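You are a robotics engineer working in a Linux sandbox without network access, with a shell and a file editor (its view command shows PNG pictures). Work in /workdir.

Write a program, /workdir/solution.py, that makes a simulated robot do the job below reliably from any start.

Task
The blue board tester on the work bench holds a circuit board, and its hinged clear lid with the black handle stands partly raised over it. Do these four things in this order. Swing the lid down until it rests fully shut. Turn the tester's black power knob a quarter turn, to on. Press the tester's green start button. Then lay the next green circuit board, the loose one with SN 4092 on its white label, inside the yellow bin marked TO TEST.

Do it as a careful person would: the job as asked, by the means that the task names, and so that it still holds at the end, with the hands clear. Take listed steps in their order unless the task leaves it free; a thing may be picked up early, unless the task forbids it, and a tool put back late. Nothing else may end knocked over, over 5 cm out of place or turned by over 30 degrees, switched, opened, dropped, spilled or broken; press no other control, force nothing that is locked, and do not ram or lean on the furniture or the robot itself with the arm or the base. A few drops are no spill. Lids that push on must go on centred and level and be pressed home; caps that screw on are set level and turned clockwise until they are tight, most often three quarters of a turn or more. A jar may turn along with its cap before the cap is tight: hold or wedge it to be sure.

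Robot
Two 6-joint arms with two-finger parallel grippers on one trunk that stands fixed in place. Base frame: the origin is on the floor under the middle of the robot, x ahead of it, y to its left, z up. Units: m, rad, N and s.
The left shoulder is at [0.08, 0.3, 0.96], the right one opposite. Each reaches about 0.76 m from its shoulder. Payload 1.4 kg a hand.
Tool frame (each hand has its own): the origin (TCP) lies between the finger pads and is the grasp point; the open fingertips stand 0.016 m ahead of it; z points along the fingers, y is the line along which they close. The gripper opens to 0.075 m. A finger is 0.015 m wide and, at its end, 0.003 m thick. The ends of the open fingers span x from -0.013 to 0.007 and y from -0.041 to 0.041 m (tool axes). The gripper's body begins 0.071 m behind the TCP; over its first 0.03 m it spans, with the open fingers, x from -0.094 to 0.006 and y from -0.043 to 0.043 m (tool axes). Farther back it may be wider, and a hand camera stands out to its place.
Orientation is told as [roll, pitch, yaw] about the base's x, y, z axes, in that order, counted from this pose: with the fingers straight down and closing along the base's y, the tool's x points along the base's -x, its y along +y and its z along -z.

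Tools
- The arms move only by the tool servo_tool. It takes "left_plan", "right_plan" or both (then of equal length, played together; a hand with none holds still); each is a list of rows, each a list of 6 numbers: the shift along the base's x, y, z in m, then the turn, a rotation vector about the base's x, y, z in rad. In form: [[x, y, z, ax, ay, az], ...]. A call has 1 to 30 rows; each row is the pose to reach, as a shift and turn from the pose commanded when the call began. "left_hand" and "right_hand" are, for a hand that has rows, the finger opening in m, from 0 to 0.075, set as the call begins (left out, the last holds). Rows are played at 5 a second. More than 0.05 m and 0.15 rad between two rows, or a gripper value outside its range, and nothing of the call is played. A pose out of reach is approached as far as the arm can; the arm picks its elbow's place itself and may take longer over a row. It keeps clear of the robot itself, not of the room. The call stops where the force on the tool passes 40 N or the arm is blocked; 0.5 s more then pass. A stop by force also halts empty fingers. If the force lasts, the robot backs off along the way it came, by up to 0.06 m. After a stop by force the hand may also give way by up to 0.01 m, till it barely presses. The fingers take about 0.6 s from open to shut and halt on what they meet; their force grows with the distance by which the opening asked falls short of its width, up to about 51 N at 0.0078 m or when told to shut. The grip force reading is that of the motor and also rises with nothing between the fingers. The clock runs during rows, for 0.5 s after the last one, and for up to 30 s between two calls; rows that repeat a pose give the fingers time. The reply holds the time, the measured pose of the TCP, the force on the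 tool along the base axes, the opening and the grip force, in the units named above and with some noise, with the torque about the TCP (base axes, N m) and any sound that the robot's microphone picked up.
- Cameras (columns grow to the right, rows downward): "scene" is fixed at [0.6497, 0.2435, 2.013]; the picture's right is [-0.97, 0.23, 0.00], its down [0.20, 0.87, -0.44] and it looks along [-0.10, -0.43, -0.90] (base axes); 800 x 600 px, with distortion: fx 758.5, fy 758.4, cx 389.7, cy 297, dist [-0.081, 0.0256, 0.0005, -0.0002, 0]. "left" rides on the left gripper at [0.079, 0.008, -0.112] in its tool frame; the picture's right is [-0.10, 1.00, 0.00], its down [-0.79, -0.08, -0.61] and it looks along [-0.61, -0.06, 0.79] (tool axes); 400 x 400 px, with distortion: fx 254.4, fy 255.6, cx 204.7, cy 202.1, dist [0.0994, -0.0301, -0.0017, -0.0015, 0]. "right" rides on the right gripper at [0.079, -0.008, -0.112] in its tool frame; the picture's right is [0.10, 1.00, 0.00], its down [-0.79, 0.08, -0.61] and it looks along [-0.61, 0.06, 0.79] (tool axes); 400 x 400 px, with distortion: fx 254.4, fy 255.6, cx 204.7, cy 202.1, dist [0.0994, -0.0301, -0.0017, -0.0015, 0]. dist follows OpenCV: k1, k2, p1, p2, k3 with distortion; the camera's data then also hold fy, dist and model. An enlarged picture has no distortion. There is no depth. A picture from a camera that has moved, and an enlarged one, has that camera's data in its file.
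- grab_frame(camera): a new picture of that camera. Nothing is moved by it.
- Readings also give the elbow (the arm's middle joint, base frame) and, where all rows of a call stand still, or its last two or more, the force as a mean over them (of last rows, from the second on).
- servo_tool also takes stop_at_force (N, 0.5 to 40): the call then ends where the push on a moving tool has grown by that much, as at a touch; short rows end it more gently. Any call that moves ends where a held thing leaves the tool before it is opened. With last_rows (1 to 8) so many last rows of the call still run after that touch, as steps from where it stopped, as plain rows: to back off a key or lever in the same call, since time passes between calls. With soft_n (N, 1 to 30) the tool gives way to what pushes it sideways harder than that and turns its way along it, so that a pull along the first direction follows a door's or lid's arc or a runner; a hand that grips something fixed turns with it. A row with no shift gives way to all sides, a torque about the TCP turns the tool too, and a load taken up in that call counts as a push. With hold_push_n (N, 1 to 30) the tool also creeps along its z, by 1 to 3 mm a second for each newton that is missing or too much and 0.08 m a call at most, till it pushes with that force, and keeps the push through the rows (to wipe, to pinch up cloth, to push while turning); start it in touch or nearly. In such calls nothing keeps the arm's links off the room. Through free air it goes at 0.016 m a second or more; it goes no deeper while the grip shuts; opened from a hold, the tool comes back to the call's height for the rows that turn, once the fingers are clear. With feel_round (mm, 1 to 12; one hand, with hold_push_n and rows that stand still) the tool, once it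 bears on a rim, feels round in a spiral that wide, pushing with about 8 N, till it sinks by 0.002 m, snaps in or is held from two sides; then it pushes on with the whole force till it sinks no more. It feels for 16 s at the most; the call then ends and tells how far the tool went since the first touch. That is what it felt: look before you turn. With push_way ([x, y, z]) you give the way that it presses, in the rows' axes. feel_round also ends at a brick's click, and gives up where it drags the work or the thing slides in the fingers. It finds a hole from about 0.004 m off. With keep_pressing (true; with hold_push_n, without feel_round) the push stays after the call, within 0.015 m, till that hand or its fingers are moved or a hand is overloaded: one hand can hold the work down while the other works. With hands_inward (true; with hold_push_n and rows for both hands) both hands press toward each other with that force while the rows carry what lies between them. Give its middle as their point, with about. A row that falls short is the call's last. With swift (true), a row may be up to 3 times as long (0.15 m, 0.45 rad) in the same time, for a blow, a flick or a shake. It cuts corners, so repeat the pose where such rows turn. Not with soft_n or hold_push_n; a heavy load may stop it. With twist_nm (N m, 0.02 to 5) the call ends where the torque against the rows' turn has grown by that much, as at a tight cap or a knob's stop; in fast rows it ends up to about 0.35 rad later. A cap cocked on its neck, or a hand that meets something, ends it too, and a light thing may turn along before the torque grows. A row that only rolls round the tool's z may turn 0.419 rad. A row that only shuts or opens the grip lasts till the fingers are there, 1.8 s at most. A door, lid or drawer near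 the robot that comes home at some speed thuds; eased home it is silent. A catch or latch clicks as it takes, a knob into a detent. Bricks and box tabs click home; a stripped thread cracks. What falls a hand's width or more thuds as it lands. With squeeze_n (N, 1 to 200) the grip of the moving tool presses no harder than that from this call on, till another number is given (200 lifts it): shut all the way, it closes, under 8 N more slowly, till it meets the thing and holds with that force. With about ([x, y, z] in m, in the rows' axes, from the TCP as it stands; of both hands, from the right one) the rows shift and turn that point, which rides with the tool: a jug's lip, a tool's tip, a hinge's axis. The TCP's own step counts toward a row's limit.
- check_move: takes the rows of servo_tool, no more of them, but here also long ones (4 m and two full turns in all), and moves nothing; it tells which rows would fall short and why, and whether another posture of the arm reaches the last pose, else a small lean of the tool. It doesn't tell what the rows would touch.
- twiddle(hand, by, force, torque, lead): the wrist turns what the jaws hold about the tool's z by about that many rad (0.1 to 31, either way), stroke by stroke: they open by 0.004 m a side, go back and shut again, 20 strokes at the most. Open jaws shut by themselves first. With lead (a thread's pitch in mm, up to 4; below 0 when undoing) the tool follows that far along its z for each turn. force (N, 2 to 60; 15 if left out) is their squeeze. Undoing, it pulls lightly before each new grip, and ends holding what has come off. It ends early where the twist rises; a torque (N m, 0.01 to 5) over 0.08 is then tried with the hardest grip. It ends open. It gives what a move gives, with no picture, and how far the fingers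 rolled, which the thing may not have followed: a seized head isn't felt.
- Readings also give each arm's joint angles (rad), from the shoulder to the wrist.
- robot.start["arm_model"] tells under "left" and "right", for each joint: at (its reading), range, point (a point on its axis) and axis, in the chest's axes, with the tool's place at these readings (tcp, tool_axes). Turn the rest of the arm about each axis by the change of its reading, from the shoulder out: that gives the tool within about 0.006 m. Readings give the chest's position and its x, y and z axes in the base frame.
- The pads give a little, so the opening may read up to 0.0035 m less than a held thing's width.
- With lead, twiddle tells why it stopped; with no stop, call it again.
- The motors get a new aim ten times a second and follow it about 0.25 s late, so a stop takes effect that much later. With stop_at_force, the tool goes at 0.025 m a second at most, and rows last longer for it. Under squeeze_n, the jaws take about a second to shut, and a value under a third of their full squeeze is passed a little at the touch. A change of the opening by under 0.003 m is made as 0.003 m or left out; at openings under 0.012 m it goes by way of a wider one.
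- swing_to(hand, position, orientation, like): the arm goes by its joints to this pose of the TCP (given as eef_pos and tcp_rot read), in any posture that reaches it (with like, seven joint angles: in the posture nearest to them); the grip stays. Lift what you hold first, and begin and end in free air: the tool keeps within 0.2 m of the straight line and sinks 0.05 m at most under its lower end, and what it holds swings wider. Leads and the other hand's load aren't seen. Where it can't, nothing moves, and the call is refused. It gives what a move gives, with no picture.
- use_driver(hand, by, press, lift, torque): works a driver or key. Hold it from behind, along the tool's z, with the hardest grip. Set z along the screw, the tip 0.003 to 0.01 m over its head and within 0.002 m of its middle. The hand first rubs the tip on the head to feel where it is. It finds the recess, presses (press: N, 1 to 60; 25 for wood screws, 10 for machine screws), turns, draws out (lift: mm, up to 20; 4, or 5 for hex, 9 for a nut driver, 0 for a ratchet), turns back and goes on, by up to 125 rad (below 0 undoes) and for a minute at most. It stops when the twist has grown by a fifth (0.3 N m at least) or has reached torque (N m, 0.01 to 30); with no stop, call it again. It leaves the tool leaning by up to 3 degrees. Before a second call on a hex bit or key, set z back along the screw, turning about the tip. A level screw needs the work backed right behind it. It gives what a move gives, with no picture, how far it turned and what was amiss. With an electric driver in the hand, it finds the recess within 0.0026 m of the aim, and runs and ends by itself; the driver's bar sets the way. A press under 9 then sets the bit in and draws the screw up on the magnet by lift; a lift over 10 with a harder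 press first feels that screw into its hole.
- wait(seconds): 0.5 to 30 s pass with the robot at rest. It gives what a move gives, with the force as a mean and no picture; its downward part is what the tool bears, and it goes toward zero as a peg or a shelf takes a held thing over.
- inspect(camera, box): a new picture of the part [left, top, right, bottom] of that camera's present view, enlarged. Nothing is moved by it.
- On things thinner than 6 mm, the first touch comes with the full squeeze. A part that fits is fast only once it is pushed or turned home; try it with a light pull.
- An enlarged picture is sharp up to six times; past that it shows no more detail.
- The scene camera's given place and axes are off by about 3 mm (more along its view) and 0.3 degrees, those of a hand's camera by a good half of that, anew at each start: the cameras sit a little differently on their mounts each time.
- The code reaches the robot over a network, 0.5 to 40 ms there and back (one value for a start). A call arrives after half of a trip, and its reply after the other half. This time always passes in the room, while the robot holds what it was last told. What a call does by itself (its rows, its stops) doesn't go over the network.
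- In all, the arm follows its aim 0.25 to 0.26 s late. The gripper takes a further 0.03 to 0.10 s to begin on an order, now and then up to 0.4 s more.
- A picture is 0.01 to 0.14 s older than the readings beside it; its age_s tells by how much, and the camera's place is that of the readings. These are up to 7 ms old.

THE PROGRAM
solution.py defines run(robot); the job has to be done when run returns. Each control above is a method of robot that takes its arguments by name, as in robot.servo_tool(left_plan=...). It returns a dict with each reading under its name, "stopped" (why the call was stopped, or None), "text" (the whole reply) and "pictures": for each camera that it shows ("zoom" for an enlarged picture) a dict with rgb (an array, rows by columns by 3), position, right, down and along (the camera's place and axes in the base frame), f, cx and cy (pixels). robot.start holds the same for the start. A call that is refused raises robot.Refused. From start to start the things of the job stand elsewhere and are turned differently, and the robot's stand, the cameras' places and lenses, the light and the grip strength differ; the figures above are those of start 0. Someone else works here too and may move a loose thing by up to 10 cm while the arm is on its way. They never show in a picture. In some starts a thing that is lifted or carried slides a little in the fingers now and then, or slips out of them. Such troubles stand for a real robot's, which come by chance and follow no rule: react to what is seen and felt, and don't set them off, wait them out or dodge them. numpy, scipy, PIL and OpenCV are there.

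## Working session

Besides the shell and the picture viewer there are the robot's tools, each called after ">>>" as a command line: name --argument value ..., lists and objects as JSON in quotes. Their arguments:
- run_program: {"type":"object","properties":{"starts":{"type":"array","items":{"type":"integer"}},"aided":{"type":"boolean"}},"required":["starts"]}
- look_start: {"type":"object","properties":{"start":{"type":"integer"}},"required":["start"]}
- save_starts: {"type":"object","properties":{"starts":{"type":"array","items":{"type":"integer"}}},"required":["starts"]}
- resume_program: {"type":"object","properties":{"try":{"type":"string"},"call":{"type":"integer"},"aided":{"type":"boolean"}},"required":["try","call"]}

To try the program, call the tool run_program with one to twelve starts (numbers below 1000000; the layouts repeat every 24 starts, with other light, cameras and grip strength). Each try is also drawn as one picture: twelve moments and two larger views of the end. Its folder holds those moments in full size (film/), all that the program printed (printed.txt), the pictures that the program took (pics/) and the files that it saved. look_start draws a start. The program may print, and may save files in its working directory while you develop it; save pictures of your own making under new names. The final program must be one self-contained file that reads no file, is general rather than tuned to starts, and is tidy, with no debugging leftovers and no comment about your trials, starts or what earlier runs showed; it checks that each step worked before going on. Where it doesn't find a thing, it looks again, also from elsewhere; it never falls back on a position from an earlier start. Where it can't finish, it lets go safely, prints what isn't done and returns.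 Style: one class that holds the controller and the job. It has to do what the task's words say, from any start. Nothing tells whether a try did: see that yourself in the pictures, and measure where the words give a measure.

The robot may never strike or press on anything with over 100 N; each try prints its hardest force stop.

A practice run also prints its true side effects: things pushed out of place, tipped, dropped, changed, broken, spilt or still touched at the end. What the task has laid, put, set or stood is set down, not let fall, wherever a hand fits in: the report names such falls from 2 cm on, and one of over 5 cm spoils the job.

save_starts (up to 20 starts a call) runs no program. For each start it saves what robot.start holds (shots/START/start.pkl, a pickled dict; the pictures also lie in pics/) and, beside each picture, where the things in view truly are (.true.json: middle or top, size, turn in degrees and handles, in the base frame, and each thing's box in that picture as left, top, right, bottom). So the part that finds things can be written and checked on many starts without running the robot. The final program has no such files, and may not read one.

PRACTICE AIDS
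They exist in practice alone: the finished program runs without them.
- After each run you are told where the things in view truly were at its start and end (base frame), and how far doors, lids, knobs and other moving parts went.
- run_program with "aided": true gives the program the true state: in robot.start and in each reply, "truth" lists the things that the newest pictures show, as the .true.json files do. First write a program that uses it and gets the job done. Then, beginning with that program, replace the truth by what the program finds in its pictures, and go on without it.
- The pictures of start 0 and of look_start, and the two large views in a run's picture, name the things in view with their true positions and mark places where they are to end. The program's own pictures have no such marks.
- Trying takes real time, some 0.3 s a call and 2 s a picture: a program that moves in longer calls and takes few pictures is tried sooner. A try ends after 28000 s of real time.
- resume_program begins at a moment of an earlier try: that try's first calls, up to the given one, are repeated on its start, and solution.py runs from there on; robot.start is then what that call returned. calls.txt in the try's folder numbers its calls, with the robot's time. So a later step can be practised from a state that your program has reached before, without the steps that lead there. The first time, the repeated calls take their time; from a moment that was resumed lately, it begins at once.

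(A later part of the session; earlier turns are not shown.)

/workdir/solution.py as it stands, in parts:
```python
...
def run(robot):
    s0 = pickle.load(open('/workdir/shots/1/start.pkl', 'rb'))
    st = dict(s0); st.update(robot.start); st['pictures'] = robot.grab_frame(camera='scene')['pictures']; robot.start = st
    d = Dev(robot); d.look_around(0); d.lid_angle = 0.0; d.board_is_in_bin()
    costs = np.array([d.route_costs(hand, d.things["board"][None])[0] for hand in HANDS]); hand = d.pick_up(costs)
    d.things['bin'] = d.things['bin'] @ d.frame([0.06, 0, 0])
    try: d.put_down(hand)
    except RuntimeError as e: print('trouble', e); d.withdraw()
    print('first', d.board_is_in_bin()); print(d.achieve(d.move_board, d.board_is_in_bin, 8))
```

```bash
cd /workdir/runs/047_start607033; cut -c1-200 log.txt | sed -n 28,80p; cat calls.txt | sed -n 70,90p | cut -c1-200
```

```text
 204.6 l transit/put_down n 20 p [ 428.7  -75.2 1029.6] err [ 82.5 106.1  36.4] r16.7 F [0 0 0] gap 37.8    
 209.1 l transit/put_down n 20 p [ 348.0 -184.0  997.6] err [ 1.8 -2.7  4.4] r1.3 F [0 2 1] gap 37.8    
 209.1   FIT 10 board left seen 0.42 m 0.75 d [-0.2 -0.6  0.2] [ 0.5 -1.2  0.1] at [-25.3   8.3  41.1] 85.8
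 209.1   FIT 11 bin left seen 0.50 m 0.57 d [-3.8 -9.5  5.1] [-2.7 -2.1  1.9] at [ 392.8 -199.7  892.9] 159.6
 209.1   ERROR False [ 2.4 -2.3  5.9] [-0.8 -0.8 -2.0]
 209.1   BINMOVED True
 214.0 l transit/put_down n 20 p [ 415.0  -83.9 1026.2] err [ -84.1 -300.8   39.6] r42.6 F [ 2 -3  2] gap 37.8    
 218.5 l transit/put_down n 20 p [494.9 218.2 983.2] err [-4.2  1.3 -3.4] r1.1 F [ 0 -1  1] gap 37.8    
 218.5   FIT 12 bin None seen 1.00 m 1.00 d [ 0.5 -1.0 -0.2] [-0.1  0.1 -0.5] at [ 448.0 -209.2  885.7] -22.2
 218.5   FIT 13 board left seen 0.43 m 0.89 d [-0.3  0.7  1.0] [-0.8  0.6  0.1] at [-25.1   9.5  42.2] 88.5
 223.5 l transit/put_down n 20 p [ 470.6  -79.9 1022.9] err [ 68.6 119.5  33.0] r17.7 F [ 3 -3  2] gap 37.8    
 228.0 l transit/put_down n 20 p [ 402.3 -201.6  996.2] err [ 0.3 -2.2  6.3] r1.1 F [-1  3  0] gap 37.8    
 228.0   FIT 14 board left seen 0.40 m 0.81 d [ 2.2 -0.7 -2.2] [-0.2 -0.7  0.1] at [-23.4   8.9  39.7] 89.4
 228.0   FIT 15 bin left seen 0.52 m 1.00 d [-4.8 -6.7  7.3] [-3.0 -1.2  1.1] at [ 445.7 -220.8  894.7] -21.2
 228.0   ERROR True [ 7.3  4.7 -1.1] [ 2.2  0.5 -3.1]
 228.0   BINMOVED False
 230.1 l transit/lower_to n 6 p [ 404.7 -202.0  982.4] err [-0.6 -1.9 -2.1] r0.7 F [1 0 0] gap 37.8    
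 230.1   SLACK [[-5, -17, 0, -23, 0, -6], [5, 0, 11, 10, 8, 12]]
 233.4 l line/lower_to n 14 p [ 410.7 -206.5  911.1] err [ 4.7 -5.1 10.7] r2.6 F [-2  2  1] gap 37.8    
 235.3 l grip/let_go n 6 p [ 410.4 -206.1  909.8] err [ 4.4 -4.7  9.4] r2.2 F [-2  4  1] gap 48.8    
 237.4 l line/lift n 8 p [ 402.7 -199.9  992.5] err [-2.4 -0.1 -2.0] r0.8 F [ 1 -1 -2] gap 48.8    
 243.2 l transit/park n 26 p [ 530.9  106.3 1075.3] err [ 316.5 -377.4   56.1] r56.3 F [ 6 -4  3] gap 48.8    
 248.9 l transit/park n 26 p [ 212.1  481.4 1020.8] err [-2.3 -2.3  1.6] r0.4 F [0 0 2] gap 48.8    
 249.6   RESTATE  [-0.3  0.0  0.0] 
 249.6   FIT 16 bin None seen 1.00 m 1.00 d [-0.7 -0.8 -0.2] [-0.1  0.1  0.4] at [ 444.1 -209.8  885.7] -20.8
 249.6   FIT 17 board None seen 0.78 m 0.95 d [0.7 0.0 0.1] [-0.0  0.0  0.3] at [ 448.2 -213.2  890.1] 68.3
 249.6   FIT 18 bin None seen 1.00 m 1.00 d [-0.6 -1.6 -0.2] [-0.1  0.1 -0.7] at [ 444.1 -209.8  885.8] 159.2
 249.6   FIT 19 board None seen 0.78 m 0.95 d [0.7 0.1 0.4] [-0.0  0.0  0.4] at [ 448.2 -213.2  890.4] 68.3
70 134.7 s grab_frame
71 134.9 s inspect
72 135.1 s grab_frame
73 135.5 s inspect
74 138.5 s servo_tool
75 142.8 s servo_tool
76 147.2 s servo_tool
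77 147.2 s grab_frame
78 149.6 s servo_tool
79 151.5 s servo_tool
80 151.5 s grab_frame
81 153.8 s servo_tool
82 156.3 s servo_tool
83 160.6 s servo_tool
84 164.9 s servo_tool
85 165.7 s swing_to
86 165.7 s grab_frame
87 167.2 s servo_tool
88 168.7 s servo_tool
89 170.3 s servo_tool
90 171.0 s swing_to
```

```bash
cd /workdir; sed -i "s|d.things\['bin'\] = d.things\['bin'\] @ d.frame(\[0.06, 0, 0\])|d.things['bin'] = d.things['bin'] @ d.frame([0.06 * np.sign(d.things['bin'][0, 0]), 0, 0])|" solution.py; tail -9 solution.py
```

```text
def run(robot):
    s0 = pickle.load(open('/workdir/shots/1/start.pkl', 'rb'))
    st = dict(s0); st.update(robot.start); st['pictures'] = robot.grab_frame(camera='scene')['pictures']; robot.start = st
    d = Dev(robot); d.look_around(0); d.lid_angle = 0.0; d.board_is_in_bin()
    costs = np.array([d.route_costs(hand, d.things["board"][None])[0] for hand in HANDS]); hand = d.pick_up(costs)
    d.things['bin'] = d.things['bin'] @ d.frame([0.06 * np.sign(d.things['bin'][0, 0]), 0, 0])
    try: d.put_down(hand)
    except RuntimeError as e: print('trouble', e); d.withdraw()
    print('first', d.board_is_in_bin()); print(d.achieve(d.move_board, d.board_is_in_bin, 8))
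```

>>> resume_program --try "044_start607033" --call 85

```text
start 607033: the program ran to its end; ended at 289 s after 79 calls; force stops 0; side effects: none; picture: runs/048_start607033/film.png
truly, at the start (base frame, m): tester lid middle [0.812, 0.15, 1.056], turned to 35.0 degrees (shut 0.0, open 100.0); tester power switch middle [0.647, 0.06, 0.966], turned to 0.0 degrees (shut 0.0, open 90.0); green start button middle [0.645, 0.24, 0.961], slid to -0.0 (shut 0.0, open 0.004); circuit board middle [0.473, 0.091, 0.887], turned 18.0 degrees; test bin top [0.446, -0.207, 0.884], turned -22.0 degrees; to test bin middle [0.446, -0.207, 0.91], turned -22.0 degrees; circuit board middle [0.668, -0.422, 0.918], turned -180.0 degrees; circuit board middle [0.668, -0.31, 0.918], turned 180.0 degrees; circuit board middle [0.668, -0.198, 0.918], turned 179.0 degrees
truly, at the end (base frame, m): tester lid middle [0.793, 0.15, 0.998], turned to 0.0 degrees (shut 0.0, open 100.0); tester power switch middle [0.647, 0.06, 0.966], turned to 89.5 degrees (shut 0.0, open 90.0); green start button middle [0.645, 0.24, 0.961], slid to -0.0 (shut 0.0, open 0.004); circuit board middle [0.469, -0.216, 0.891], turned 67.0 degrees; test bin top [0.446, -0.207, 0.884], turned -22.0 degrees; white near button middle [0.394, -0.73, 0.904], slid to -0.0 (shut 0.0, open 0.004); to test bin middle [0.446, -0.207, 0.91], turned -22.0 degrees; drive switch middle [0.495, -0.735, 0.909], turned to 0.0 degrees (shut 0.0, open 90.0); clamp switch middle [0.495, -0.81, 0.909], turned to 0.0 degrees (shut 0.0, open 90.0)
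truly, parts that move: tester lid turns from 0 (shut) to 100 (open) degrees: 35 at the start, 0 to 35 on the way, 0 at the end; tester power switch turns from 0 (shut) to 90 (open) degrees: 0 at the start, 0 to 89.5 on the way, 89.5 at the end; green start button slides from 0 (shut) to 4 (open) mm: -0 at the start, -0 to -0 on the way, -0 at the end; white near button slides from 0 (shut) to 4 (open) mm: -0 at the start, -0 to -0 on the way, -0 at the end; black far button slides from 0 (shut) to 4 (open) mm: -0 at the start, -0 to -0 on the way, -0 at the end; drive switch turns from 0 (shut) to 90 (open) degrees: 0 at the start, 0 to 0 on the way, 0 at the end; clamp switch turns from 0 (shut) to 90 (open) degrees: 0 at the start, 0 to 0 on the way, 0 at the end; yellow read button slides from 0 (shut) to 4 (open) mm: -0 at the start, -0 to -0 on the way, -0 at the end
first False
True
```

```bash
cd /workdir/runs/048_start607033; cut -c1-170 log.txt | sed -n 28,100p
```

```text
 202.7 l line/pick_up n 10 p [500.9 217.2 985.9] err [ 1.8  0.4 -0.7] r0.4 F [-6  0 -2] gap 37.8    
 202.7   FIT 9 board left seen 0.40 m 0.74 d [-1.8 -0.0  0.5] [ 0.5 -0.7  0.4] at [-24.6   9.0  41.1] 88.7
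 207.2 l transit/put_down n 19 p [ 513.6  -70.9 1077.1] err [ 53.3 138.9  88.1] r17.3 F [0 1 0] gap 37.8    
 211.6 l transit/put_down n 19 p [ 461.8 -209.3  989.2] err [1.5 0.5 0.2] r0.4 F [ 1 -1 -1] gap 37.8    
 211.6   FIT 10 board left seen 0.40 m 0.76 d [ 4.6 -0.4  0.2] [-0.0 -3.5 -0.1] at [-22.3   8.6  39.7] 88.6
 211.6   FIT 11 bin left seen 0.59 m 0.61 d [-3.3 -7.7  8.4] [-2.9 -0.8  0.5] at [ 501.8 -244.5  896.2] 158.3
 211.6   ERROR False [ 2.4 -3.0  5.8] [-0.8 -1.0 -2.0]
 211.6   BINMOVED False
 220.4 l transit/lower_to n 21 p [ 455.4 -172.9 1034.2] err [  73.2 -184.7   50.7] r22.9 F [-4  5 -3] gap 37.8    
 225.1 l transit/lower_to n 21 p [381.8  11.1 982.8] err [-0.4 -0.7 -0.7] r0.4 F [ 0 -1  1] gap 37.8    
 225.1   SLACK [[-1, -10, -9, -10, -4, -4], [2, 8, 9, 1, 8, 6]]
 228.2 l line/lower_to n 13 p [385.2   9.4 907.8] err [ 3.0 -2.4  9.3] r1.3 F [-1  0  4] gap 37.8    
 230.2 l grip/let_go n 6 p [386.6  11.1 907.4] err [ 4.4 -0.7  8.9] r1.5 F [0 0 5] gap 48.8    
 232.5 l line/lift n 9 p [383.8  10.9 993.8] err [ 1.6 -0.9  0.3] r0.2 F [ 0  1 -2] gap 48.8    
 238.4 l transit/park n 27 p [ 215.3  483.5 1018.1] err [ 1.0 -0.2 -1.1] r0.3 F [2 1 1] gap 48.8    
 239.1   RESTATE  [-1.2  0.0  0.2] 
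 239.1   FIT 12 bin None seen 1.00 m 1.00 d [-0.5 -0.9 -0.1] [-0.1  0.1 -0.1] at [ 448.0 -209.2  885.8] -22.2
 239.1   FIT 13 board None seen 0.78 m 0.95 d [ 0.6 -0.6 -0.7] [-0.0  0.0  0.4] at [426.5   2.3 885.3] 59.9
 239.1   FIT 14 bin None seen 1.00 m 1.00 d [-0.7 -1.2 -0.1] [-0.1  0.1 -0.0] at [ 448.0 -209.1  885.8] -22.3
 239.1   FIT 15 board None seen 0.78 m 0.95 d [ 0.3 -0.5 -0.5] [0.0 0.0 1.0] at [426.5   2.3 885.5] 59.9
 243.9 r grip/pick_up n 6 p [ 218.1 -487.7 1020.0] err [ 3.7 -3.7  0.8] r0.6 F [ 0 -1  1] gap 40.0    
 250.2 r transit/pick_up n 29 p [ 366.9  -31.9 1005.7] err [2.5 3.1 0.3] r0.8 F [-3 -3 -3] gap 40.0    
 250.2   FIT 16 board right seen 0.85 m 0.92 d [ 3.9  3.4 -4.0] [ 1.7 -1.4  2.3] at [431.8  11.7 884.5] 62.2
 250.2   FIT 17 board right seen 0.85 m 0.92 d [-2.4 -3.1 -3.5] [ 1.7 -1.0 -0.3] at [431.6  11.3 884.9] 62.6
 250.2   ERROR True [-3.9 -3.1  4.2] [-1.7  1.4 -2.3]
 252.6 r line/close_in n 7 p [389.1  10.1 974.2] err [0.2 2.9 2.3] r0.7 F [-4 -2 -1] gap 40.0    
 254.4 r line/close_in n 6 p [387.5   6.7 935.3] err [-1.4 -0.5 -1.6] r0.3 F [-1  0  2] gap 40.0    
 254.4   FIT 18 board right seen 0.71 m 0.89 d [0.0 4.0 0.8] [-0.4 -0.5 -1.3] at [426.9   5.0 887.2] 58.6
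 254.4   FIT 19 board right seen 0.71 m 0.89 d [-2.9  1.1  0.8] [-0.4 -0.5 -1.5] at [426.9   5.0 887.2] 58.6
 254.4   ERROR True [-3.9 -7.1  3.4] [-1.3  1.9 -1.1]
 256.6 r line/close_in n 6 p [386.3   7.0 916.5] err [-2.5 -0.1 -4.5] r0.5 F [2 1 2] gap 40.0    
 258.1 r settle/settle n 5 p [388.7   5.9 920.1] err [-0.1 -1.2 -0.9] r0.4 F [-1 -1 -2] gap 40.0    
 258.1   SLACK [[-2, -13, -12, -5, -8, -6], [1, 10, 3, 4, 5, 4]]
 260.1 r line/close_in n 7 p [389.4   7.6 909.6] err [0.6 0.5 2.6] r0.3 F [-1  0  3] gap 40.0    
 263.0 r grip/close_in n 6 p [390.0   7.9 907.0] err [1.2 0.8 0.0] r0.3 F [-1 -1  1] gap 16.2    
 265.5 r line/pick_up n 10 p [388.9   7.5 984.7] err [ 0.1  0.4 -2.3] r0.1 F [-1 -1 -2] gap 16.2    
 265.5   FIT 20 board right seen 0.60 m 0.89 d [-2.3 -0.4 -0.0] [1.3 1.1 0.7] at [ -5.8 -36.0  24.4] -4.9
 269.2 r transit/put_down n 15 p [ 425.2 -216.7  989.0] err [ 1.5  0.6 -0.9] r0.2 F [-2  0  0] gap 16.2    
 269.2   FIT 21 board right seen 0.61 m 0.83 d [2.4 0.4 0.1] [-0.8  0.3  0.5] at [ -3.0 -35.3  25.1] -0.8
 269.2   FIT 22 bin right seen 0.32 m 1.00 d [-1.0 -3.7 -4.5] [-2.0 -0.2 -0.4] at [ 447.3 -216.6  881.3] -22.7
 269.2   ERROR True [-2.9 -3.6  7.9] [ 0.7  2.1 -0.6]
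 269.2   BINMOVED False
 271.3 r transit/lower_to n 6 p [ 425.4 -216.2  986.5] err [ 0.6 -0.7  0.5] r0.3 F [5 0 1] gap 16.2    
 271.3   SLACK [[-2, -19, -12, -14, -8, -6], [4, 10, 14, 4, 9, 5]]
 274.6 r line/lower_to n 14 p [ 427.4 -214.2  912.0] err [ 2.6  1.3 11.0] r1.4 F [ 1 -1  9] gap 16.2    
 277.1 r grip/let_go n 6 p [ 426.6 -214.4  913.0] err [ 1.8  1.1 12.0] r1.3 F [-1  0  1] gap 32.2    
 279.4 r line/lift n 9 p [ 427.4 -216.0  999.1] err [ 2.6 -0.5  3.1] r1.0 F [ 0  0 -2] gap 32.2    
 283.5 r transit/park n 18 p [ 338.7 -392.4 1040.7] err [124.3  91.6  21.5] r61.2 F [2 0 1] gap 32.2    
 287.6 r transit/park n 18 p [ 211.5 -483.0 1016.1] err [-2.9  1.0 -3.1] r1.1 F [ 0 -1  2] gap 32.2    
 288.3   RESTATE  [ 0.1  0.1 -0.2] 
 288.3   FIT 23 bin None seen 1.00 m 1.00 d [ 0.5 -1.6 -0.1] [-0.1  0.1 -0.6] at [ 448.0 -209.1  885.8] -22.2
 288.3   FIT 24 board None seen 0.78 m 1.00 d [ 0.2 -0.4 -0.1] [-0.0  0.0  0.3] at [ 470.9 -217.8  889.8] 67.5
```

```bash
cd /workdir; cp dev/main.py solution.py; cp dev/main.py dev/main_049.py; md5sum solution.py; python3 -m pyflakes solution.py 2>&1 | head; awk 'length>100' solution.py | wc -l; grep -n -i -E "truth|pickle|open\(|start [0-9]|debug" solution.py; python3 - <<'E'
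import random
random.seed(49)
out=[]
for k in range(24):
    n=random.randrange(800000,999000); n+= (k-n)%24; out.append(n)
print(out[:12]); print(out[12:]); print([n%24 for n in out])
E
```

```text
8cbf107deb983668cf5c7e58653a5e54  solution.py
python3.13: No module named pyflakes
0
[817536, 890281, 908330, 828987, 884812, 997181, 945342, 934039, 813032, 978225, 811762, 998819]
[992940, 872341, 840470, 919239, 992368, 811913, 965274, 943171, 932204, 857469, 957958, 874967]
[0, 1, 2, 3, 4, 5, 6, 7, 8, 9, 10, 11, 12, 13, 14, 15, 16, 17, 18, 19, 20, 21, 22, 23]
```

>>> run_program --starts '[817536,890281,908330,828987,884812,997181,945342,934039,813032,978225,811762,998819]'

```text
start 817536: the program ran to its end; ended at 179 s after 98 calls; force stops 0; side effects: none; picture: runs/049_start817536/film.png
truly, at the start (base frame, m): tester lid middle [0.812, -0.2, 1.056], turned to 35.0 degrees (shut 0.0, open 100.0); tester power switch middle [0.647, -0.29, 0.966], turned to 0.0 degrees (shut 0.0, open 90.0); green start button middle [0.645, -0.11, 0.961], slid to -0.0 (shut 0.0, open 0.004); circuit board middle [0.455, -0.08, 0.887], turned 148.0 degrees; test bin top [0.489, -0.267, 0.884], turned -21.0 degrees; to test bin middle [0.489, -0.267, 0.91], turned -21.0 degrees; passed bin middle [0.68, 0.3, 0.91], turned -180.0 degrees; rework bin middle [0.68, 0.435, 0.91], turned -180.0 degrees; circuit board middle [0.668, -0.548, 0.918], turned 179.0 degrees
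truly, at the end (base frame, m): tester lid middle [0.793, -0.2, 0.998], turned to 0.0 degrees (shut 0.0, open 100.0); tester power switch middle [0.647, -0.29, 0.966], turned to 90.0 degrees (shut 0.0, open 90.0); green start button middle [0.645, -0.11, 0.961], slid to -0.0 (shut 0.0, open 0.004); circuit board middle [0.474, -0.259, 0.891], turned -113.0 degrees; test bin top [0.489, -0.267, 0.884], turned -21.0 degrees; to test bin middle [0.489, -0.267, 0.91], turned -21.0 degrees
truly, parts that move: tester lid turns from 0 (shut) to 100 (open) degrees: 35 at the start, -0 to 35 on the way, 0 at the end; tester power switch turns from 0 (shut) to 90 (open) degrees: 0 at the start, 0 to 90 on the way, 90 at the end; green start button slides from 0 (shut) to 4 (open) mm: -0 at the start, -0 to 4 on the way, -0 at the end; yellow read button slides from 0 (shut) to 4 (open) mm: -0 at the start, -0 to -0 on the way, -0 at the end

start 890281: the program ran to its end; ended at 188 s after 102 calls; force stops 0; side effects: none; picture: runs/049_start890281/film.png
truly, at the start (base frame, m): tester lid middle [0.812, 0.15, 1.056], turned to 35.0 degrees (shut 0.0, open 100.0); tester power switch middle [0.647, 0.06, 0.966], turned to 0.0 degrees (shut 0.0, open 90.0); green start button middle [0.645, 0.24, 0.961], slid to -0.0 (shut 0.0, open 0.004); circuit board middle [0.473, 0.091, 0.887], turned 18.0 degrees; test bin top [0.446, -0.207, 0.884], turned -22.0 degrees; to test bin middle [0.446, -0.207, 0.91], turned -22.0 degrees; circuit board middle [0.668, -0.422, 0.918], turned -180.0 degrees; circuit board middle [0.668, -0.31, 0.918], turned 180.0 degrees; circuit board middle [0.668, -0.198, 0.918], turned 179.0 degrees
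truly, at the end (base frame, m): tester lid middle [0.793, 0.15, 0.998], turned to 0.0 degrees (shut 0.0, open 100.0); tester power switch middle [0.647, 0.06, 0.966], turned to 90.0 degrees (shut 0.0, open 90.0); green start button middle [0.645, 0.24, 0.961], slid to -0.0 (shut 0.0, open 0.004); circuit board middle [0.477, -0.206, 0.891], turned 66.0 degrees; test bin top [0.446, -0.207, 0.884], turned -22.0 degrees; white near button middle [0.394, -0.73, 0.904], slid to -0.0 (shut 0.0, open 0.004); to test bin middle [0.446, -0.207, 0.91], turned -22.0 degrees; drive switch middle [0.495, -0.735, 0.909], turned to 0.0 degrees (shut 0.0, open 90.0); clamp switch middle [0.495, -0.81, 0.909], turned to 0.0 degrees (shut 0.0, open 90.0)
truly, parts that move: tester lid turns from 0 (shut) to 100 (open) degrees: 35 at the start, -0 to 35 on the way, 0 at the end; tester power switch turns from 0 (shut) to 90 (open) degrees: 0 at the start, 0 to 90 on the way, 90 at the end; green start button slides from 0 (shut) to 4 (open) mm: -0 at the start, -0 to 4 on the way, -0 at the end; yellow read button slides from 0 (shut) to 4 (open) mm: -0 at the start, -0 to -0 on the way, -0 at the end; white near button slides from 0 (shut) to 4 (open) mm: -0 at the start, -0 to -0 on the way, -0 at the end; drive switch turns from 0 (shut) to 90 (open) degrees: 0 at the start, 0 to 0 on the way, 0 at the end; clamp switch turns from 0 (shut) to 90 (open) degrees: 0 at the start, 0 to 0 on the way, 0 at the end

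start 908330: the program ran to its end; ended at 231 s after 112 calls; force stops 0; side effects: none; picture: runs/049_start908330/film.png
truly, at the start (base frame, m): tester lid middle [0.812, -0.15, 1.056], turned to 35.0 degrees (shut 0.0, open 100.0); tester power switch middle [0.647, -0.24, 0.966], turned to 0.0 degrees (shut 0.0, open 90.0); green start button middle [0.645, -0.06, 0.961], slid to -0.0 (shut 0.0, open 0.004); circuit board middle [0.464, 0.135, 0.887], turned -140.0 degrees; test bin top [0.447, -0.153, 0.884], turned 14.0 degrees; to test bin middle [0.447, -0.153, 0.91], turned 14.0 degrees; passed bin middle [0.68, 0.35, 0.91], turned -180.0 degrees; circuit board middle [0.668, -0.498, 0.918], turned 179.0 degrees; yellow read button middle [0.745, 0.222, 0.914], slid to -0.0 (shut 0.0, open 0.004); rework bin middle [0.68, 0.485, 0.91], turned -180.0 degrees
truly, at the end (base frame, m): tester lid middle [0.793, -0.15, 0.998], turned to -0.0 degrees (shut 0.0, open 100.0); tester power switch middle [0.647, -0.24, 0.966], turned to 90.0 degrees (shut 0.0, open 90.0); green start button middle [0.645, -0.06, 0.961], slid to -0.0 (shut 0.0, open 0.004); circuit board middle [0.469, -0.162, 0.891], turned 104.0 degrees; test bin top [0.447, -0.153, 0.884], turned 14.0 degrees; to test bin middle [0.447, -0.153, 0.91], turned 14.0 degrees
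truly, parts that move: tester lid turns from 0 (shut) to 100 (open) degrees: 35 at the start, 0 to 35 on the way, -0 at the end; tester power switch turns from 0 (shut) to 90 (open) degrees: 0 at the start, 0 to 90 on the way, 90 at the end; green start button slides from 0 (shut) to 4 (open) mm: -0 at the start, -0 to 4 on the way, -0 at the end; yellow read button slides from 0 (shut) to 4 (open) mm: -0 at the start, -0 to -0 on the way, -0 at the end

start 828987: the program ran to its end; ended at 201 s after 103 calls; force stops 0; side effects: none; picture: runs/049_start828987/film.png
truly, at the start (base frame, m): tester lid middle [0.812, -0.25, 1.056], turned to 35.0 degrees (shut 0.0, open 100.0); tester power switch middle [0.647, -0.34, 0.966], turned to 0.0 degrees (shut 0.0, open 90.0); green start button middle [0.645, -0.16, 0.961], slid to -0.0 (shut 0.0, open 0.004); circuit board middle [0.385, 0.092, 0.887], turned -41.0 degrees; test bin top [0.472, -0.235, 0.884], turned -168.0 degrees; to test bin middle [0.472, -0.235, 0.91], turned -168.0 degrees; passed bin middle [0.68, 0.25, 0.91], turned -180.0 degrees; rework bin middle [0.68, 0.385, 0.91], turned -180.0 degrees; circuit board middle [0.668, -0.598, 0.918], turned 179.0 degrees
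truly, at the end (base frame, m): tester lid middle [0.793, -0.25, 0.998], turned to 0.0 degrees (shut 0.0, open 100.0); tester power switch middle [0.647, -0.34, 0.966], turned to 89.9 degrees (shut 0.0, open 90.0); green start button middle [0.645, -0.16, 0.961], slid to -0.0 (shut 0.0, open 0.004); circuit board middle [0.456, -0.241, 0.891], turned -168.0 degrees; test bin top [0.472, -0.235, 0.884], turned -168.0 degrees; to test bin middle [0.472, -0.235, 0.91], turned -168.0 degrees
truly, parts that move: tester lid turns from 0 (shut) to 100 (open) degrees: 35 at the start, -0 to 35 on the way, 0 at the end; tester power switch turns from 0 (shut) to 90 (open) degrees: 0 at the start, 0 to 89.9 on the way, 89.9 at the end; green start button slides from 0 (shut) to 4 (open) mm: -0 at the start, -0 to 4 on the way, -0 at the end; yellow read button slides from 0 (shut) to 4 (open) mm: -0 at the start, -0 to -0 on the way, -0 at the end

start 884812: the program ran to its end; ended at 194 s after 100 calls; force stops 0; side effects: none; picture: runs/049_start884812/film.png
truly, at the start (base frame, m): tester lid middle [0.812, 0.15, 1.056], turned to 35.0 degrees (shut 0.0, open 100.0); tester power switch middle [0.647, 0.06, 0.966], turned to 0.0 degrees (shut 0.0, open 90.0); green start button middle [0.645, 0.24, 0.961], slid to -0.0 (shut 0.0, open 0.004); circuit board middle [0.472, 0.261, 0.887], turned 67.0 degrees; test bin top [0.495, -0.008, 0.884], turned 122.0 degrees; to test bin middle [0.495, -0.008, 0.91], turned 122.0 degrees; circuit board middle [0.668, -0.198, 0.918], turned 179.0 degrees
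truly, at the end (base frame, m): tester lid middle [0.793, 0.15, 0.998], turned to 0.0 degrees (shut 0.0, open 100.0); tester power switch middle [0.647, 0.06, 0.966], turned to 89.7 degrees (shut 0.0, open 90.0); green start button middle [0.645, 0.24, 0.961], slid to -0.0 (shut 0.0, open 0.004); circuit board middle [0.51, -0.007, 0.891], turned 34.0 degrees; test bin top [0.495, -0.008, 0.884], turned 122.0 degrees; white near button middle [0.394, -0.73, 0.904], slid to -0.0 (shut 0.0, open 0.004); black far button middle [0.394, -0.78, 0.904], slid to -0.0 (shut 0.0, open 0.004); drive switch middle [0.495, -0.735, 0.909], turned to 0.0 degrees (shut 0.0, open 90.0); clamp switch middle [0.495, -0.81, 0.909], turned to 0.0 degrees (shut 0.0, open 90.0)
truly, parts that move: tester lid turns from 0 (shut) to 100 (open) degrees: 35 at the start, -0 to 35 on the way, 0 at the end; tester power switch turns from 0 (shut) to 90 (open) degrees: 0 at the start, 0 to 89.7 on the way, 89.7 at the end; green start button slides from 0 (shut) to 4 (open) mm: -0 at the start, -0 to 4 on the way, -0 at the end; yellow read button slides from 0 (shut) to 4 (open) mm: -0 at the start, -0 to -0 on the way, -0 at the end; white near button slides from 0 (shut) to 4 (open) mm: -0 at the start, -0 to -0 on the way, -0 at the end; black far button slides from 0 (shut) to 4 (open) mm: -0 at the start, -0 to -0 on the way, -0 at the end; drive switch turns from 0 (shut) to 90 (open) degrees: 0 at the start, 0 to 0 on the way, 0 at the end; clamp switch turns from 0 (shut) to 90 (open) degrees: 0 at the start, 0 to 0 on the way, 0 at the end

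start 997181: the program ran to its end; ended at 198 s after 102 calls; force stops 0; side effects: none; picture: runs/049_start997181/film.png
truly, at the start (base frame, m): tester lid middle [0.812, 0.15, 1.056], turned to 35.0 degrees (shut 0.0, open 100.0); tester power switch middle [0.647, 0.06, 0.966], turned to 0.0 degrees (shut 0.0, open 90.0); green start button middle [0.645, 0.24, 0.961], slid to -0.0 (shut 0.0, open 0.004); circuit board middle [0.459, 0.179, 0.887], turned -92.0 degrees; test bin top [0.391, -0.079, 0.884], turned 100.0 degrees; to test bin middle [0.391, -0.079, 0.91], turned 100.0 degrees; circuit board middle [0.668, -0.198, 0.918], turned 179.0 degrees; circuit board middle [0.668, -0.31, 0.918], turned 180.0 degrees; circuit board middle [0.668, -0.422, 0.918], turned -180.0 degrees; circuit board middle [0.741, -0.198, 0.918], turned -179.0 degrees
truly, at the end (base frame, m): tester lid middle [0.793, 0.15, 0.998], turned to -0.0 degrees (shut 0.0, open 100.0); tester power switch middle [0.647, 0.06, 0.966], turned to 90.0 degrees (shut 0.0, open 90.0); green start button middle [0.645, 0.24, 0.961], slid to -0.0 (shut 0.0, open 0.004); circuit board middle [0.375, -0.067, 0.891], turned -170.0 degrees; test bin top [0.391, -0.079, 0.884], turned 100.0 degrees; white near button middle [0.394, -0.73, 0.904], slid to -0.0 (shut 0.0, open 0.004); black far button middle [0.394, -0.78, 0.904], slid to -0.0 (shut 0.0, open 0.004); drive switch middle [0.495, -0.735, 0.909], turned to 0.0 degrees (shut 0.0, open 90.0); clamp switch middle [0.495, -0.81, 0.909], turned to 0.0 degrees (shut 0.0, open 90.0); to test bin middle [0.391, -0.079, 0.91], turned 100.0 degrees
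truly, parts that move: tester lid turns from 0 (shut) to 100 (open) degrees: 35 at the start, -0 to 35 on the way, -0 at the end; tester power switch turns from 0 (shut) to 90 (open) degrees: 0 at the start, 0 to 90 on the way, 90 at the end; green start button slides from 0 (shut) to 4 (open) mm: -0 at the start, -0 to 4 on the way, -0 at the end; white near button slides from 0 (shut) to 4 (open) mm: -0 at the start, -0 to -0 on the way, -0 at the end; black far button slides from 0 (shut) to 4 (open) mm: -0 at the start, -0 to -0 on the way, -0 at the end; drive switch turns from 0 (shut) to 90 (open) degrees: 0 at the start, 0 to 0 on the way, 0 at the end; clamp switch turns from 0 (shut) to 90 (open) degrees: 0 at the start, 0 to 0 on the way, 0 at the end; yellow read button slides from 0 (shut) to 4 (open) mm: -0 at the start, -0 to -0 on the way, -0 at the end

start 945342: the program ran to its end; ended at 178 s after 99 calls; force stops 0; side effects: none; picture: runs/049_start945342/film.png
truly, at the start (base frame, m): tester lid middle [0.812, 0.15, 1.056], turned to 35.0 degrees (shut 0.0, open 100.0); tester power switch middle [0.647, 0.06, 0.966], turned to 0.0 degrees (shut 0.0, open 90.0); green start button middle [0.645, 0.24, 0.961], slid to -0.0 (shut 0.0, open 0.004); circuit board middle [0.445, 0.292, 0.887], turned -160.0 degrees; test bin top [0.398, 0.083, 0.884], turned 65.0 degrees; to test bin middle [0.398, 0.083, 0.91], turned 65.0 degrees; circuit board middle [0.668, -0.198, 0.918], turned 179.0 degrees; circuit board middle [0.668, -0.31, 0.918], turned 180.0 degrees; circuit board middle [0.668, -0.422, 0.918], turned -180.0 degrees
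truly, at the end (base frame, m): tester lid middle [0.793, 0.15, 0.998], turned to -0.0 degrees (shut 0.0, open 100.0); tester power switch middle [0.647, 0.06, 0.966], turned to 90.0 degrees (shut 0.0, open 90.0); green start button middle [0.645, 0.24, 0.961], slid to -0.0 (shut 0.0, open 0.004); circuit board middle [0.396, 0.097, 0.891], turned 154.0 degrees; test bin top [0.398, 0.083, 0.884], turned 65.0 degrees; white near button middle [0.394, -0.73, 0.904], slid to -0.0 (shut 0.0, open 0.004); black far button middle [0.394, -0.78, 0.904], slid to -0.0 (shut 0.0, open 0.004); drive switch middle [0.495, -0.735, 0.909], turned to 0.0 degrees (shut 0.0, open 90.0); to test bin middle [0.398, 0.083, 0.91], turned 65.0 degrees; clamp switch middle [0.495, -0.81, 0.909], turned to 0.0 degrees (shut 0.0, open 90.0)
truly, parts that move: tester lid turns from 0 (shut) to 100 (open) degrees: 35 at the start, -0 to 35 on the way, -0 at the end; tester power switch turns from 0 (shut) to 90 (open) degrees: 0 at the start, 0 to 90 on the way, 90 at the end; green start button slides from 0 (shut) to 4 (open) mm: -0 at the start, -0 to 4 on the way, -0 at the end; drive switch turns from 0 (shut) to 90 (open) degrees: 0 at the start, 0 to 0 on the way, 0 at the end; yellow read button slides from 0 (shut) to 4 (open) mm: -0 at the start, -0 to -0 on the way, -0 at the end; white near button slides from 0 (shut) to 4 (open) mm: -0 at the start, -0 to -0 on the way, -0 at the end; black far button slides from 0 (shut) to 4 (open) mm: -0 at the start, -0 to -0 on the way, -0 at the end; clamp switch turns from 0 (shut) to 90 (open) degrees: 0 at the start, 0 to 0 on the way, 0 at the end

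start 934039: the program ran to its end; ended at 168 s after 97 calls; force stops 0; side effects: none; picture: runs/049_start934039/film.png
truly, at the start (base frame, m): tester lid middle [0.812, -0.2, 1.056], turned to 35.0 degrees (shut 0.0, open 100.0); tester power switch middle [0.647, -0.29, 0.966], turned to 0.0 degrees (shut 0.0, open 90.0); green start button middle [0.645, -0.11, 0.961], slid to -0.0 (shut 0.0, open 0.004); circuit board middle [0.434, -0.121, 0.887], turned 19.0 degrees; test bin top [0.387, -0.358, 0.884], turned -70.0 degrees; to test bin middle [0.387, -0.358, 0.91], turned -70.0 degrees; passed bin middle [0.68, 0.3, 0.91], turned -180.0 degrees; rework bin middle [0.68, 0.435, 0.91], turned -180.0 degrees
truly, at the end (base frame, m): tester lid middle [0.793, -0.2, 0.998], turned to 0.0 degrees (shut 0.0, open 100.0); tester power switch middle [0.647, -0.29, 0.966], turned to 90.0 degrees (shut 0.0, open 90.0); green start button middle [0.645, -0.11, 0.961], slid to -0.0 (shut 0.0, open 0.004); circuit board middle [0.395, -0.376, 0.891], turned 19.0 degrees; test bin top [0.387, -0.358, 0.884], turned -71.0 degrees; to test bin middle [0.387, -0.358, 0.91], turned -71.0 degrees
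truly, parts that move: tester lid turns from 0 (shut) to 100 (open) degrees: 35 at the start, -0 to 35 on the way, 0 at the end; tester power switch turns from 0 (shut) to 90 (open) degrees: 0 at the start, 0 to 90 on the way, 90 at the end; green start button slides from 0 (shut) to 4 (open) mm: -0 at the start, -0 to 4 on the way, -0 at the end; yellow read button slides from 0 (shut) to 4 (open) mm: -0 at the start, -0 to -0 on the way, -0 at the end

start 813032: the program ran to its end; ended at 197 s after 104 calls; force stops 0; side effects: none; picture: runs/049_start813032/film.png
truly, at the start (base frame, m): tester lid middle [0.812, -0.25, 1.056], turned to 35.0 degrees (shut 0.0, open 100.0); tester power switch middle [0.647, -0.34, 0.966], turned to 0.0 degrees (shut 0.0, open 90.0); green start button middle [0.645, -0.16, 0.961], slid to -0.0 (shut 0.0, open 0.004); circuit board middle [0.482, 0.104, 0.887], turned -73.0 degrees; test bin top [0.492, -0.138, 0.884], turned -16.0 degrees; to test bin middle [0.492, -0.138, 0.91], turned -16.0 degrees; passed bin middle [0.68, 0.25, 0.91], turned -180.0 degrees; rework bin middle [0.68, 0.385, 0.91], turned -180.0 degrees
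truly, at the end (base frame, m): tester lid middle [0.793, -0.25, 0.998], turned to 0.0 degrees (shut 0.0, open 100.0); tester power switch middle [0.647, -0.34, 0.966], turned to 90.0 degrees (shut 0.0, open 90.0); green start button middle [0.645, -0.16, 0.961], slid to -0.0 (shut 0.0, open 0.004); circuit board middle [0.513, -0.139, 0.891], turned -15.0 degrees; test bin top [0.492, -0.138, 0.884], turned -16.0 degrees
truly, parts that move: tester lid turns from 0 (shut) to 100 (open) degrees: 35 at the start, -0 to 35 on the way, 0 at the end; tester power switch turns from 0 (shut) to 90 (open) degrees: 0 at the start, 0 to 90 on the way, 90 at the end; green start button slides from 0 (shut) to 4 (open) mm: -0 at the start, -0 to 4 on the way, -0 at the end; yellow read button slides from 0 (shut) to 4 (open) mm: -0 at the start, -0 to -0 on the way, -0 at the end

start 978225: the program ran to its end; ended at 181 s after 101 calls; force stops 0; side effects: none; picture: runs/049_start978225/film.png
truly, at the start (base frame, m): tester lid middle [0.812, -0.15, 1.056], turned to 35.0 degrees (shut 0.0, open 100.0); tester power switch middle [0.647, -0.24, 0.966], turned to 0.0 degrees (shut 0.0, open 90.0); green start button middle [0.645, -0.06, 0.961], slid to -0.0 (shut 0.0, open 0.004); circuit board middle [0.404, -0.228, 0.887], turned 70.0 degrees; test bin top [0.434, -0.404, 0.884], turned -84.0 degrees; to test bin middle [0.434, -0.404, 0.91], turned -84.0 degrees; passed bin middle [0.68, 0.35, 0.91], turned -180.0 degrees; yellow read button middle [0.745, 0.222, 0.914], slid to -0.0 (shut 0.0, open 0.004); rework bin middle [0.68, 0.485, 0.91], turned -180.0 degrees
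truly, at the end (base frame, m): tester lid middle [0.793, -0.15, 0.998], turned to 0.0 degrees (shut 0.0, open 100.0); tester power switch middle [0.647, -0.24, 0.966], turned to 90.0 degrees (shut 0.0, open 90.0); green start button middle [0.645, -0.06, 0.961], slid to -0.0 (shut 0.0, open 0.004); circuit board middle [0.442, -0.425, 0.891], turned 8.0 degrees; test bin top [0.434, -0.404, 0.884], turned -83.0 degrees; to test bin middle [0.434, -0.404, 0.91], turned -83.0 degrees
truly, parts that move: tester lid turns from 0 (shut) to 100 (open) degrees: 35 at the start, -0 to 35 on the way, 0 at the end; tester power switch turns from 0 (shut) to 90 (open) degrees: 0 at the start, 0 to 90 on the way, 90 at the end; green start button slides from 0 (shut) to 4 (open) mm: -0 at the start, -0 to 4 on the way, -0 at the end; yellow read button slides from 0 (shut) to 4 (open) mm: -0 at the start, -0 to -0 on the way, -0 at the end

start 811762: the program ran to its end; ended at 204 s after 104 calls; force stops 0; side effects: none; picture: runs/049_start811762/film.png
truly, at the start (base frame, m): tester lid middle [0.812, 0.15, 1.056], turned to 35.0 degrees (shut 0.0, open 100.0); tester power switch middle [0.647, 0.06, 0.966], turned to 0.0 degrees (shut 0.0, open 90.0); green start button middle [0.645, 0.24, 0.961], slid to -0.0 (shut 0.0, open 0.004); circuit board middle [0.379, 0.255, 0.887], turned -24.0 degrees; test bin top [0.455, -0.076, 0.884], turned -173.0 degrees; to test bin middle [0.455, -0.076, 0.91], turned -173.0 degrees; circuit board middle [0.668, -0.198, 0.918], turned 179.0 degrees; circuit board middle [0.668, -0.31, 0.918], turned 180.0 degrees; circuit board middle [0.668, -0.422, 0.918], turned -180.0 degrees
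truly, at the end (base frame, m): tester lid middle [0.793, 0.15, 0.998], turned to 0.0 degrees (shut 0.0, open 100.0); tester power switch middle [0.647, 0.06, 0.966], turned to 89.9 degrees (shut 0.0, open 90.0); green start button middle [0.645, 0.24, 0.961], slid to -0.0 (shut 0.0, open 0.004); circuit board middle [0.441, -0.1, 0.891], turned -81.0 degrees; test bin top [0.455, -0.076, 0.884], turned -173.0 degrees; white near button middle [0.394, -0.73, 0.904], slid to -0.0 (shut 0.0, open 0.004); black far button middle [0.394, -0.78, 0.904], slid to -0.0 (shut 0.0, open 0.004); drive switch middle [0.495, -0.735, 0.909], turned to 0.0 degrees (shut 0.0, open 90.0); clamp switch middle [0.495, -0.81, 0.909], turned to 0.0 degrees (shut 0.0, open 90.0)
truly, parts that move: tester lid turns from 0 (shut) to 100 (open) degrees: 35 at the start, -0 to 35 on the way, 0 at the end; tester power switch turns from 0 (shut) to 90 (open) degrees: 0 at the start, 0 to 89.9 on the way, 89.9 at the end; green start button slides from 0 (shut) to 4 (open) mm: -0 at the start, -0 to 4 on the way, -0 at the end; white near button slides from 0 (shut) to 4 (open) mm: -0 at the start, -0 to -0 on the way, -0 at the end; black far button slides from 0 (shut) to 4 (open) mm: -0 at the start, -0 to -0 on the way, -0 at the end; drive switch turns from 0 (shut) to 90 (open) degrees: 0 at the start, 0 to 0 on the way, 0 at the end; clamp switch turns from 0 (shut) to 90 (open) degrees: 0 at the start, 0 to 0 on the way, 0 at the end

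start 998819: the program ran to its end; ended at 214 s after 106 calls; force stops 0; side effects: none; picture: runs/049_start998819/film.png
truly, at the start (base frame, m): tester lid middle [0.812, -0.1, 1.056], turned to 35.0 degrees (shut 0.0, open 100.0); tester power switch middle [0.647, -0.19, 0.966], turned to 0.0 degrees (shut 0.0, open 90.0); green start button middle [0.645, -0.01, 0.961], slid to -0.0 (shut 0.0, open 0.004); circuit board middle [0.517, 0.13, 0.887], turned -165.0 degrees; test bin top [0.472, -0.115, 0.884], turned -115.0 degrees; to test bin middle [0.472, -0.115, 0.91], turned -115.0 degrees; passed bin middle [0.68, 0.4, 0.91], turned -180.0 degrees; circuit board middle [0.668, -0.448, 0.918], turned 179.0 degrees
truly, at the end (base frame, m): tester lid middle [0.793, -0.1, 0.998], turned to 0.0 degrees (shut 0.0, open 100.0); tester power switch middle [0.647, -0.19, 0.966], turned to 89.8 degrees (shut 0.0, open 90.0); green start button middle [0.645, -0.01, 0.961], slid to -0.0 (shut 0.0, open 0.004); circuit board middle [0.473, -0.115, 0.891], turned 154.0 degrees; test bin top [0.472, -0.115, 0.884], turned -115.0 degrees
truly, parts that move: tester lid turns from 0 (shut) to 100 (open) degrees: 35 at the start, -0 to 35 on the way, 0 at the end; tester power switch turns from 0 (shut) to 90 (open) degrees: 0 at the start, 0 to 89.8 on the way, 89.8 at the end; green start button slides from 0 (shut) to 4 (open) mm: -0 at the start, -0 to 4 on the way, -0 at the end; yellow read button slides from 0 (shut) to 4 (open) mm: -0 at the start, -0 to -0 on the way, -0 at the end
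```

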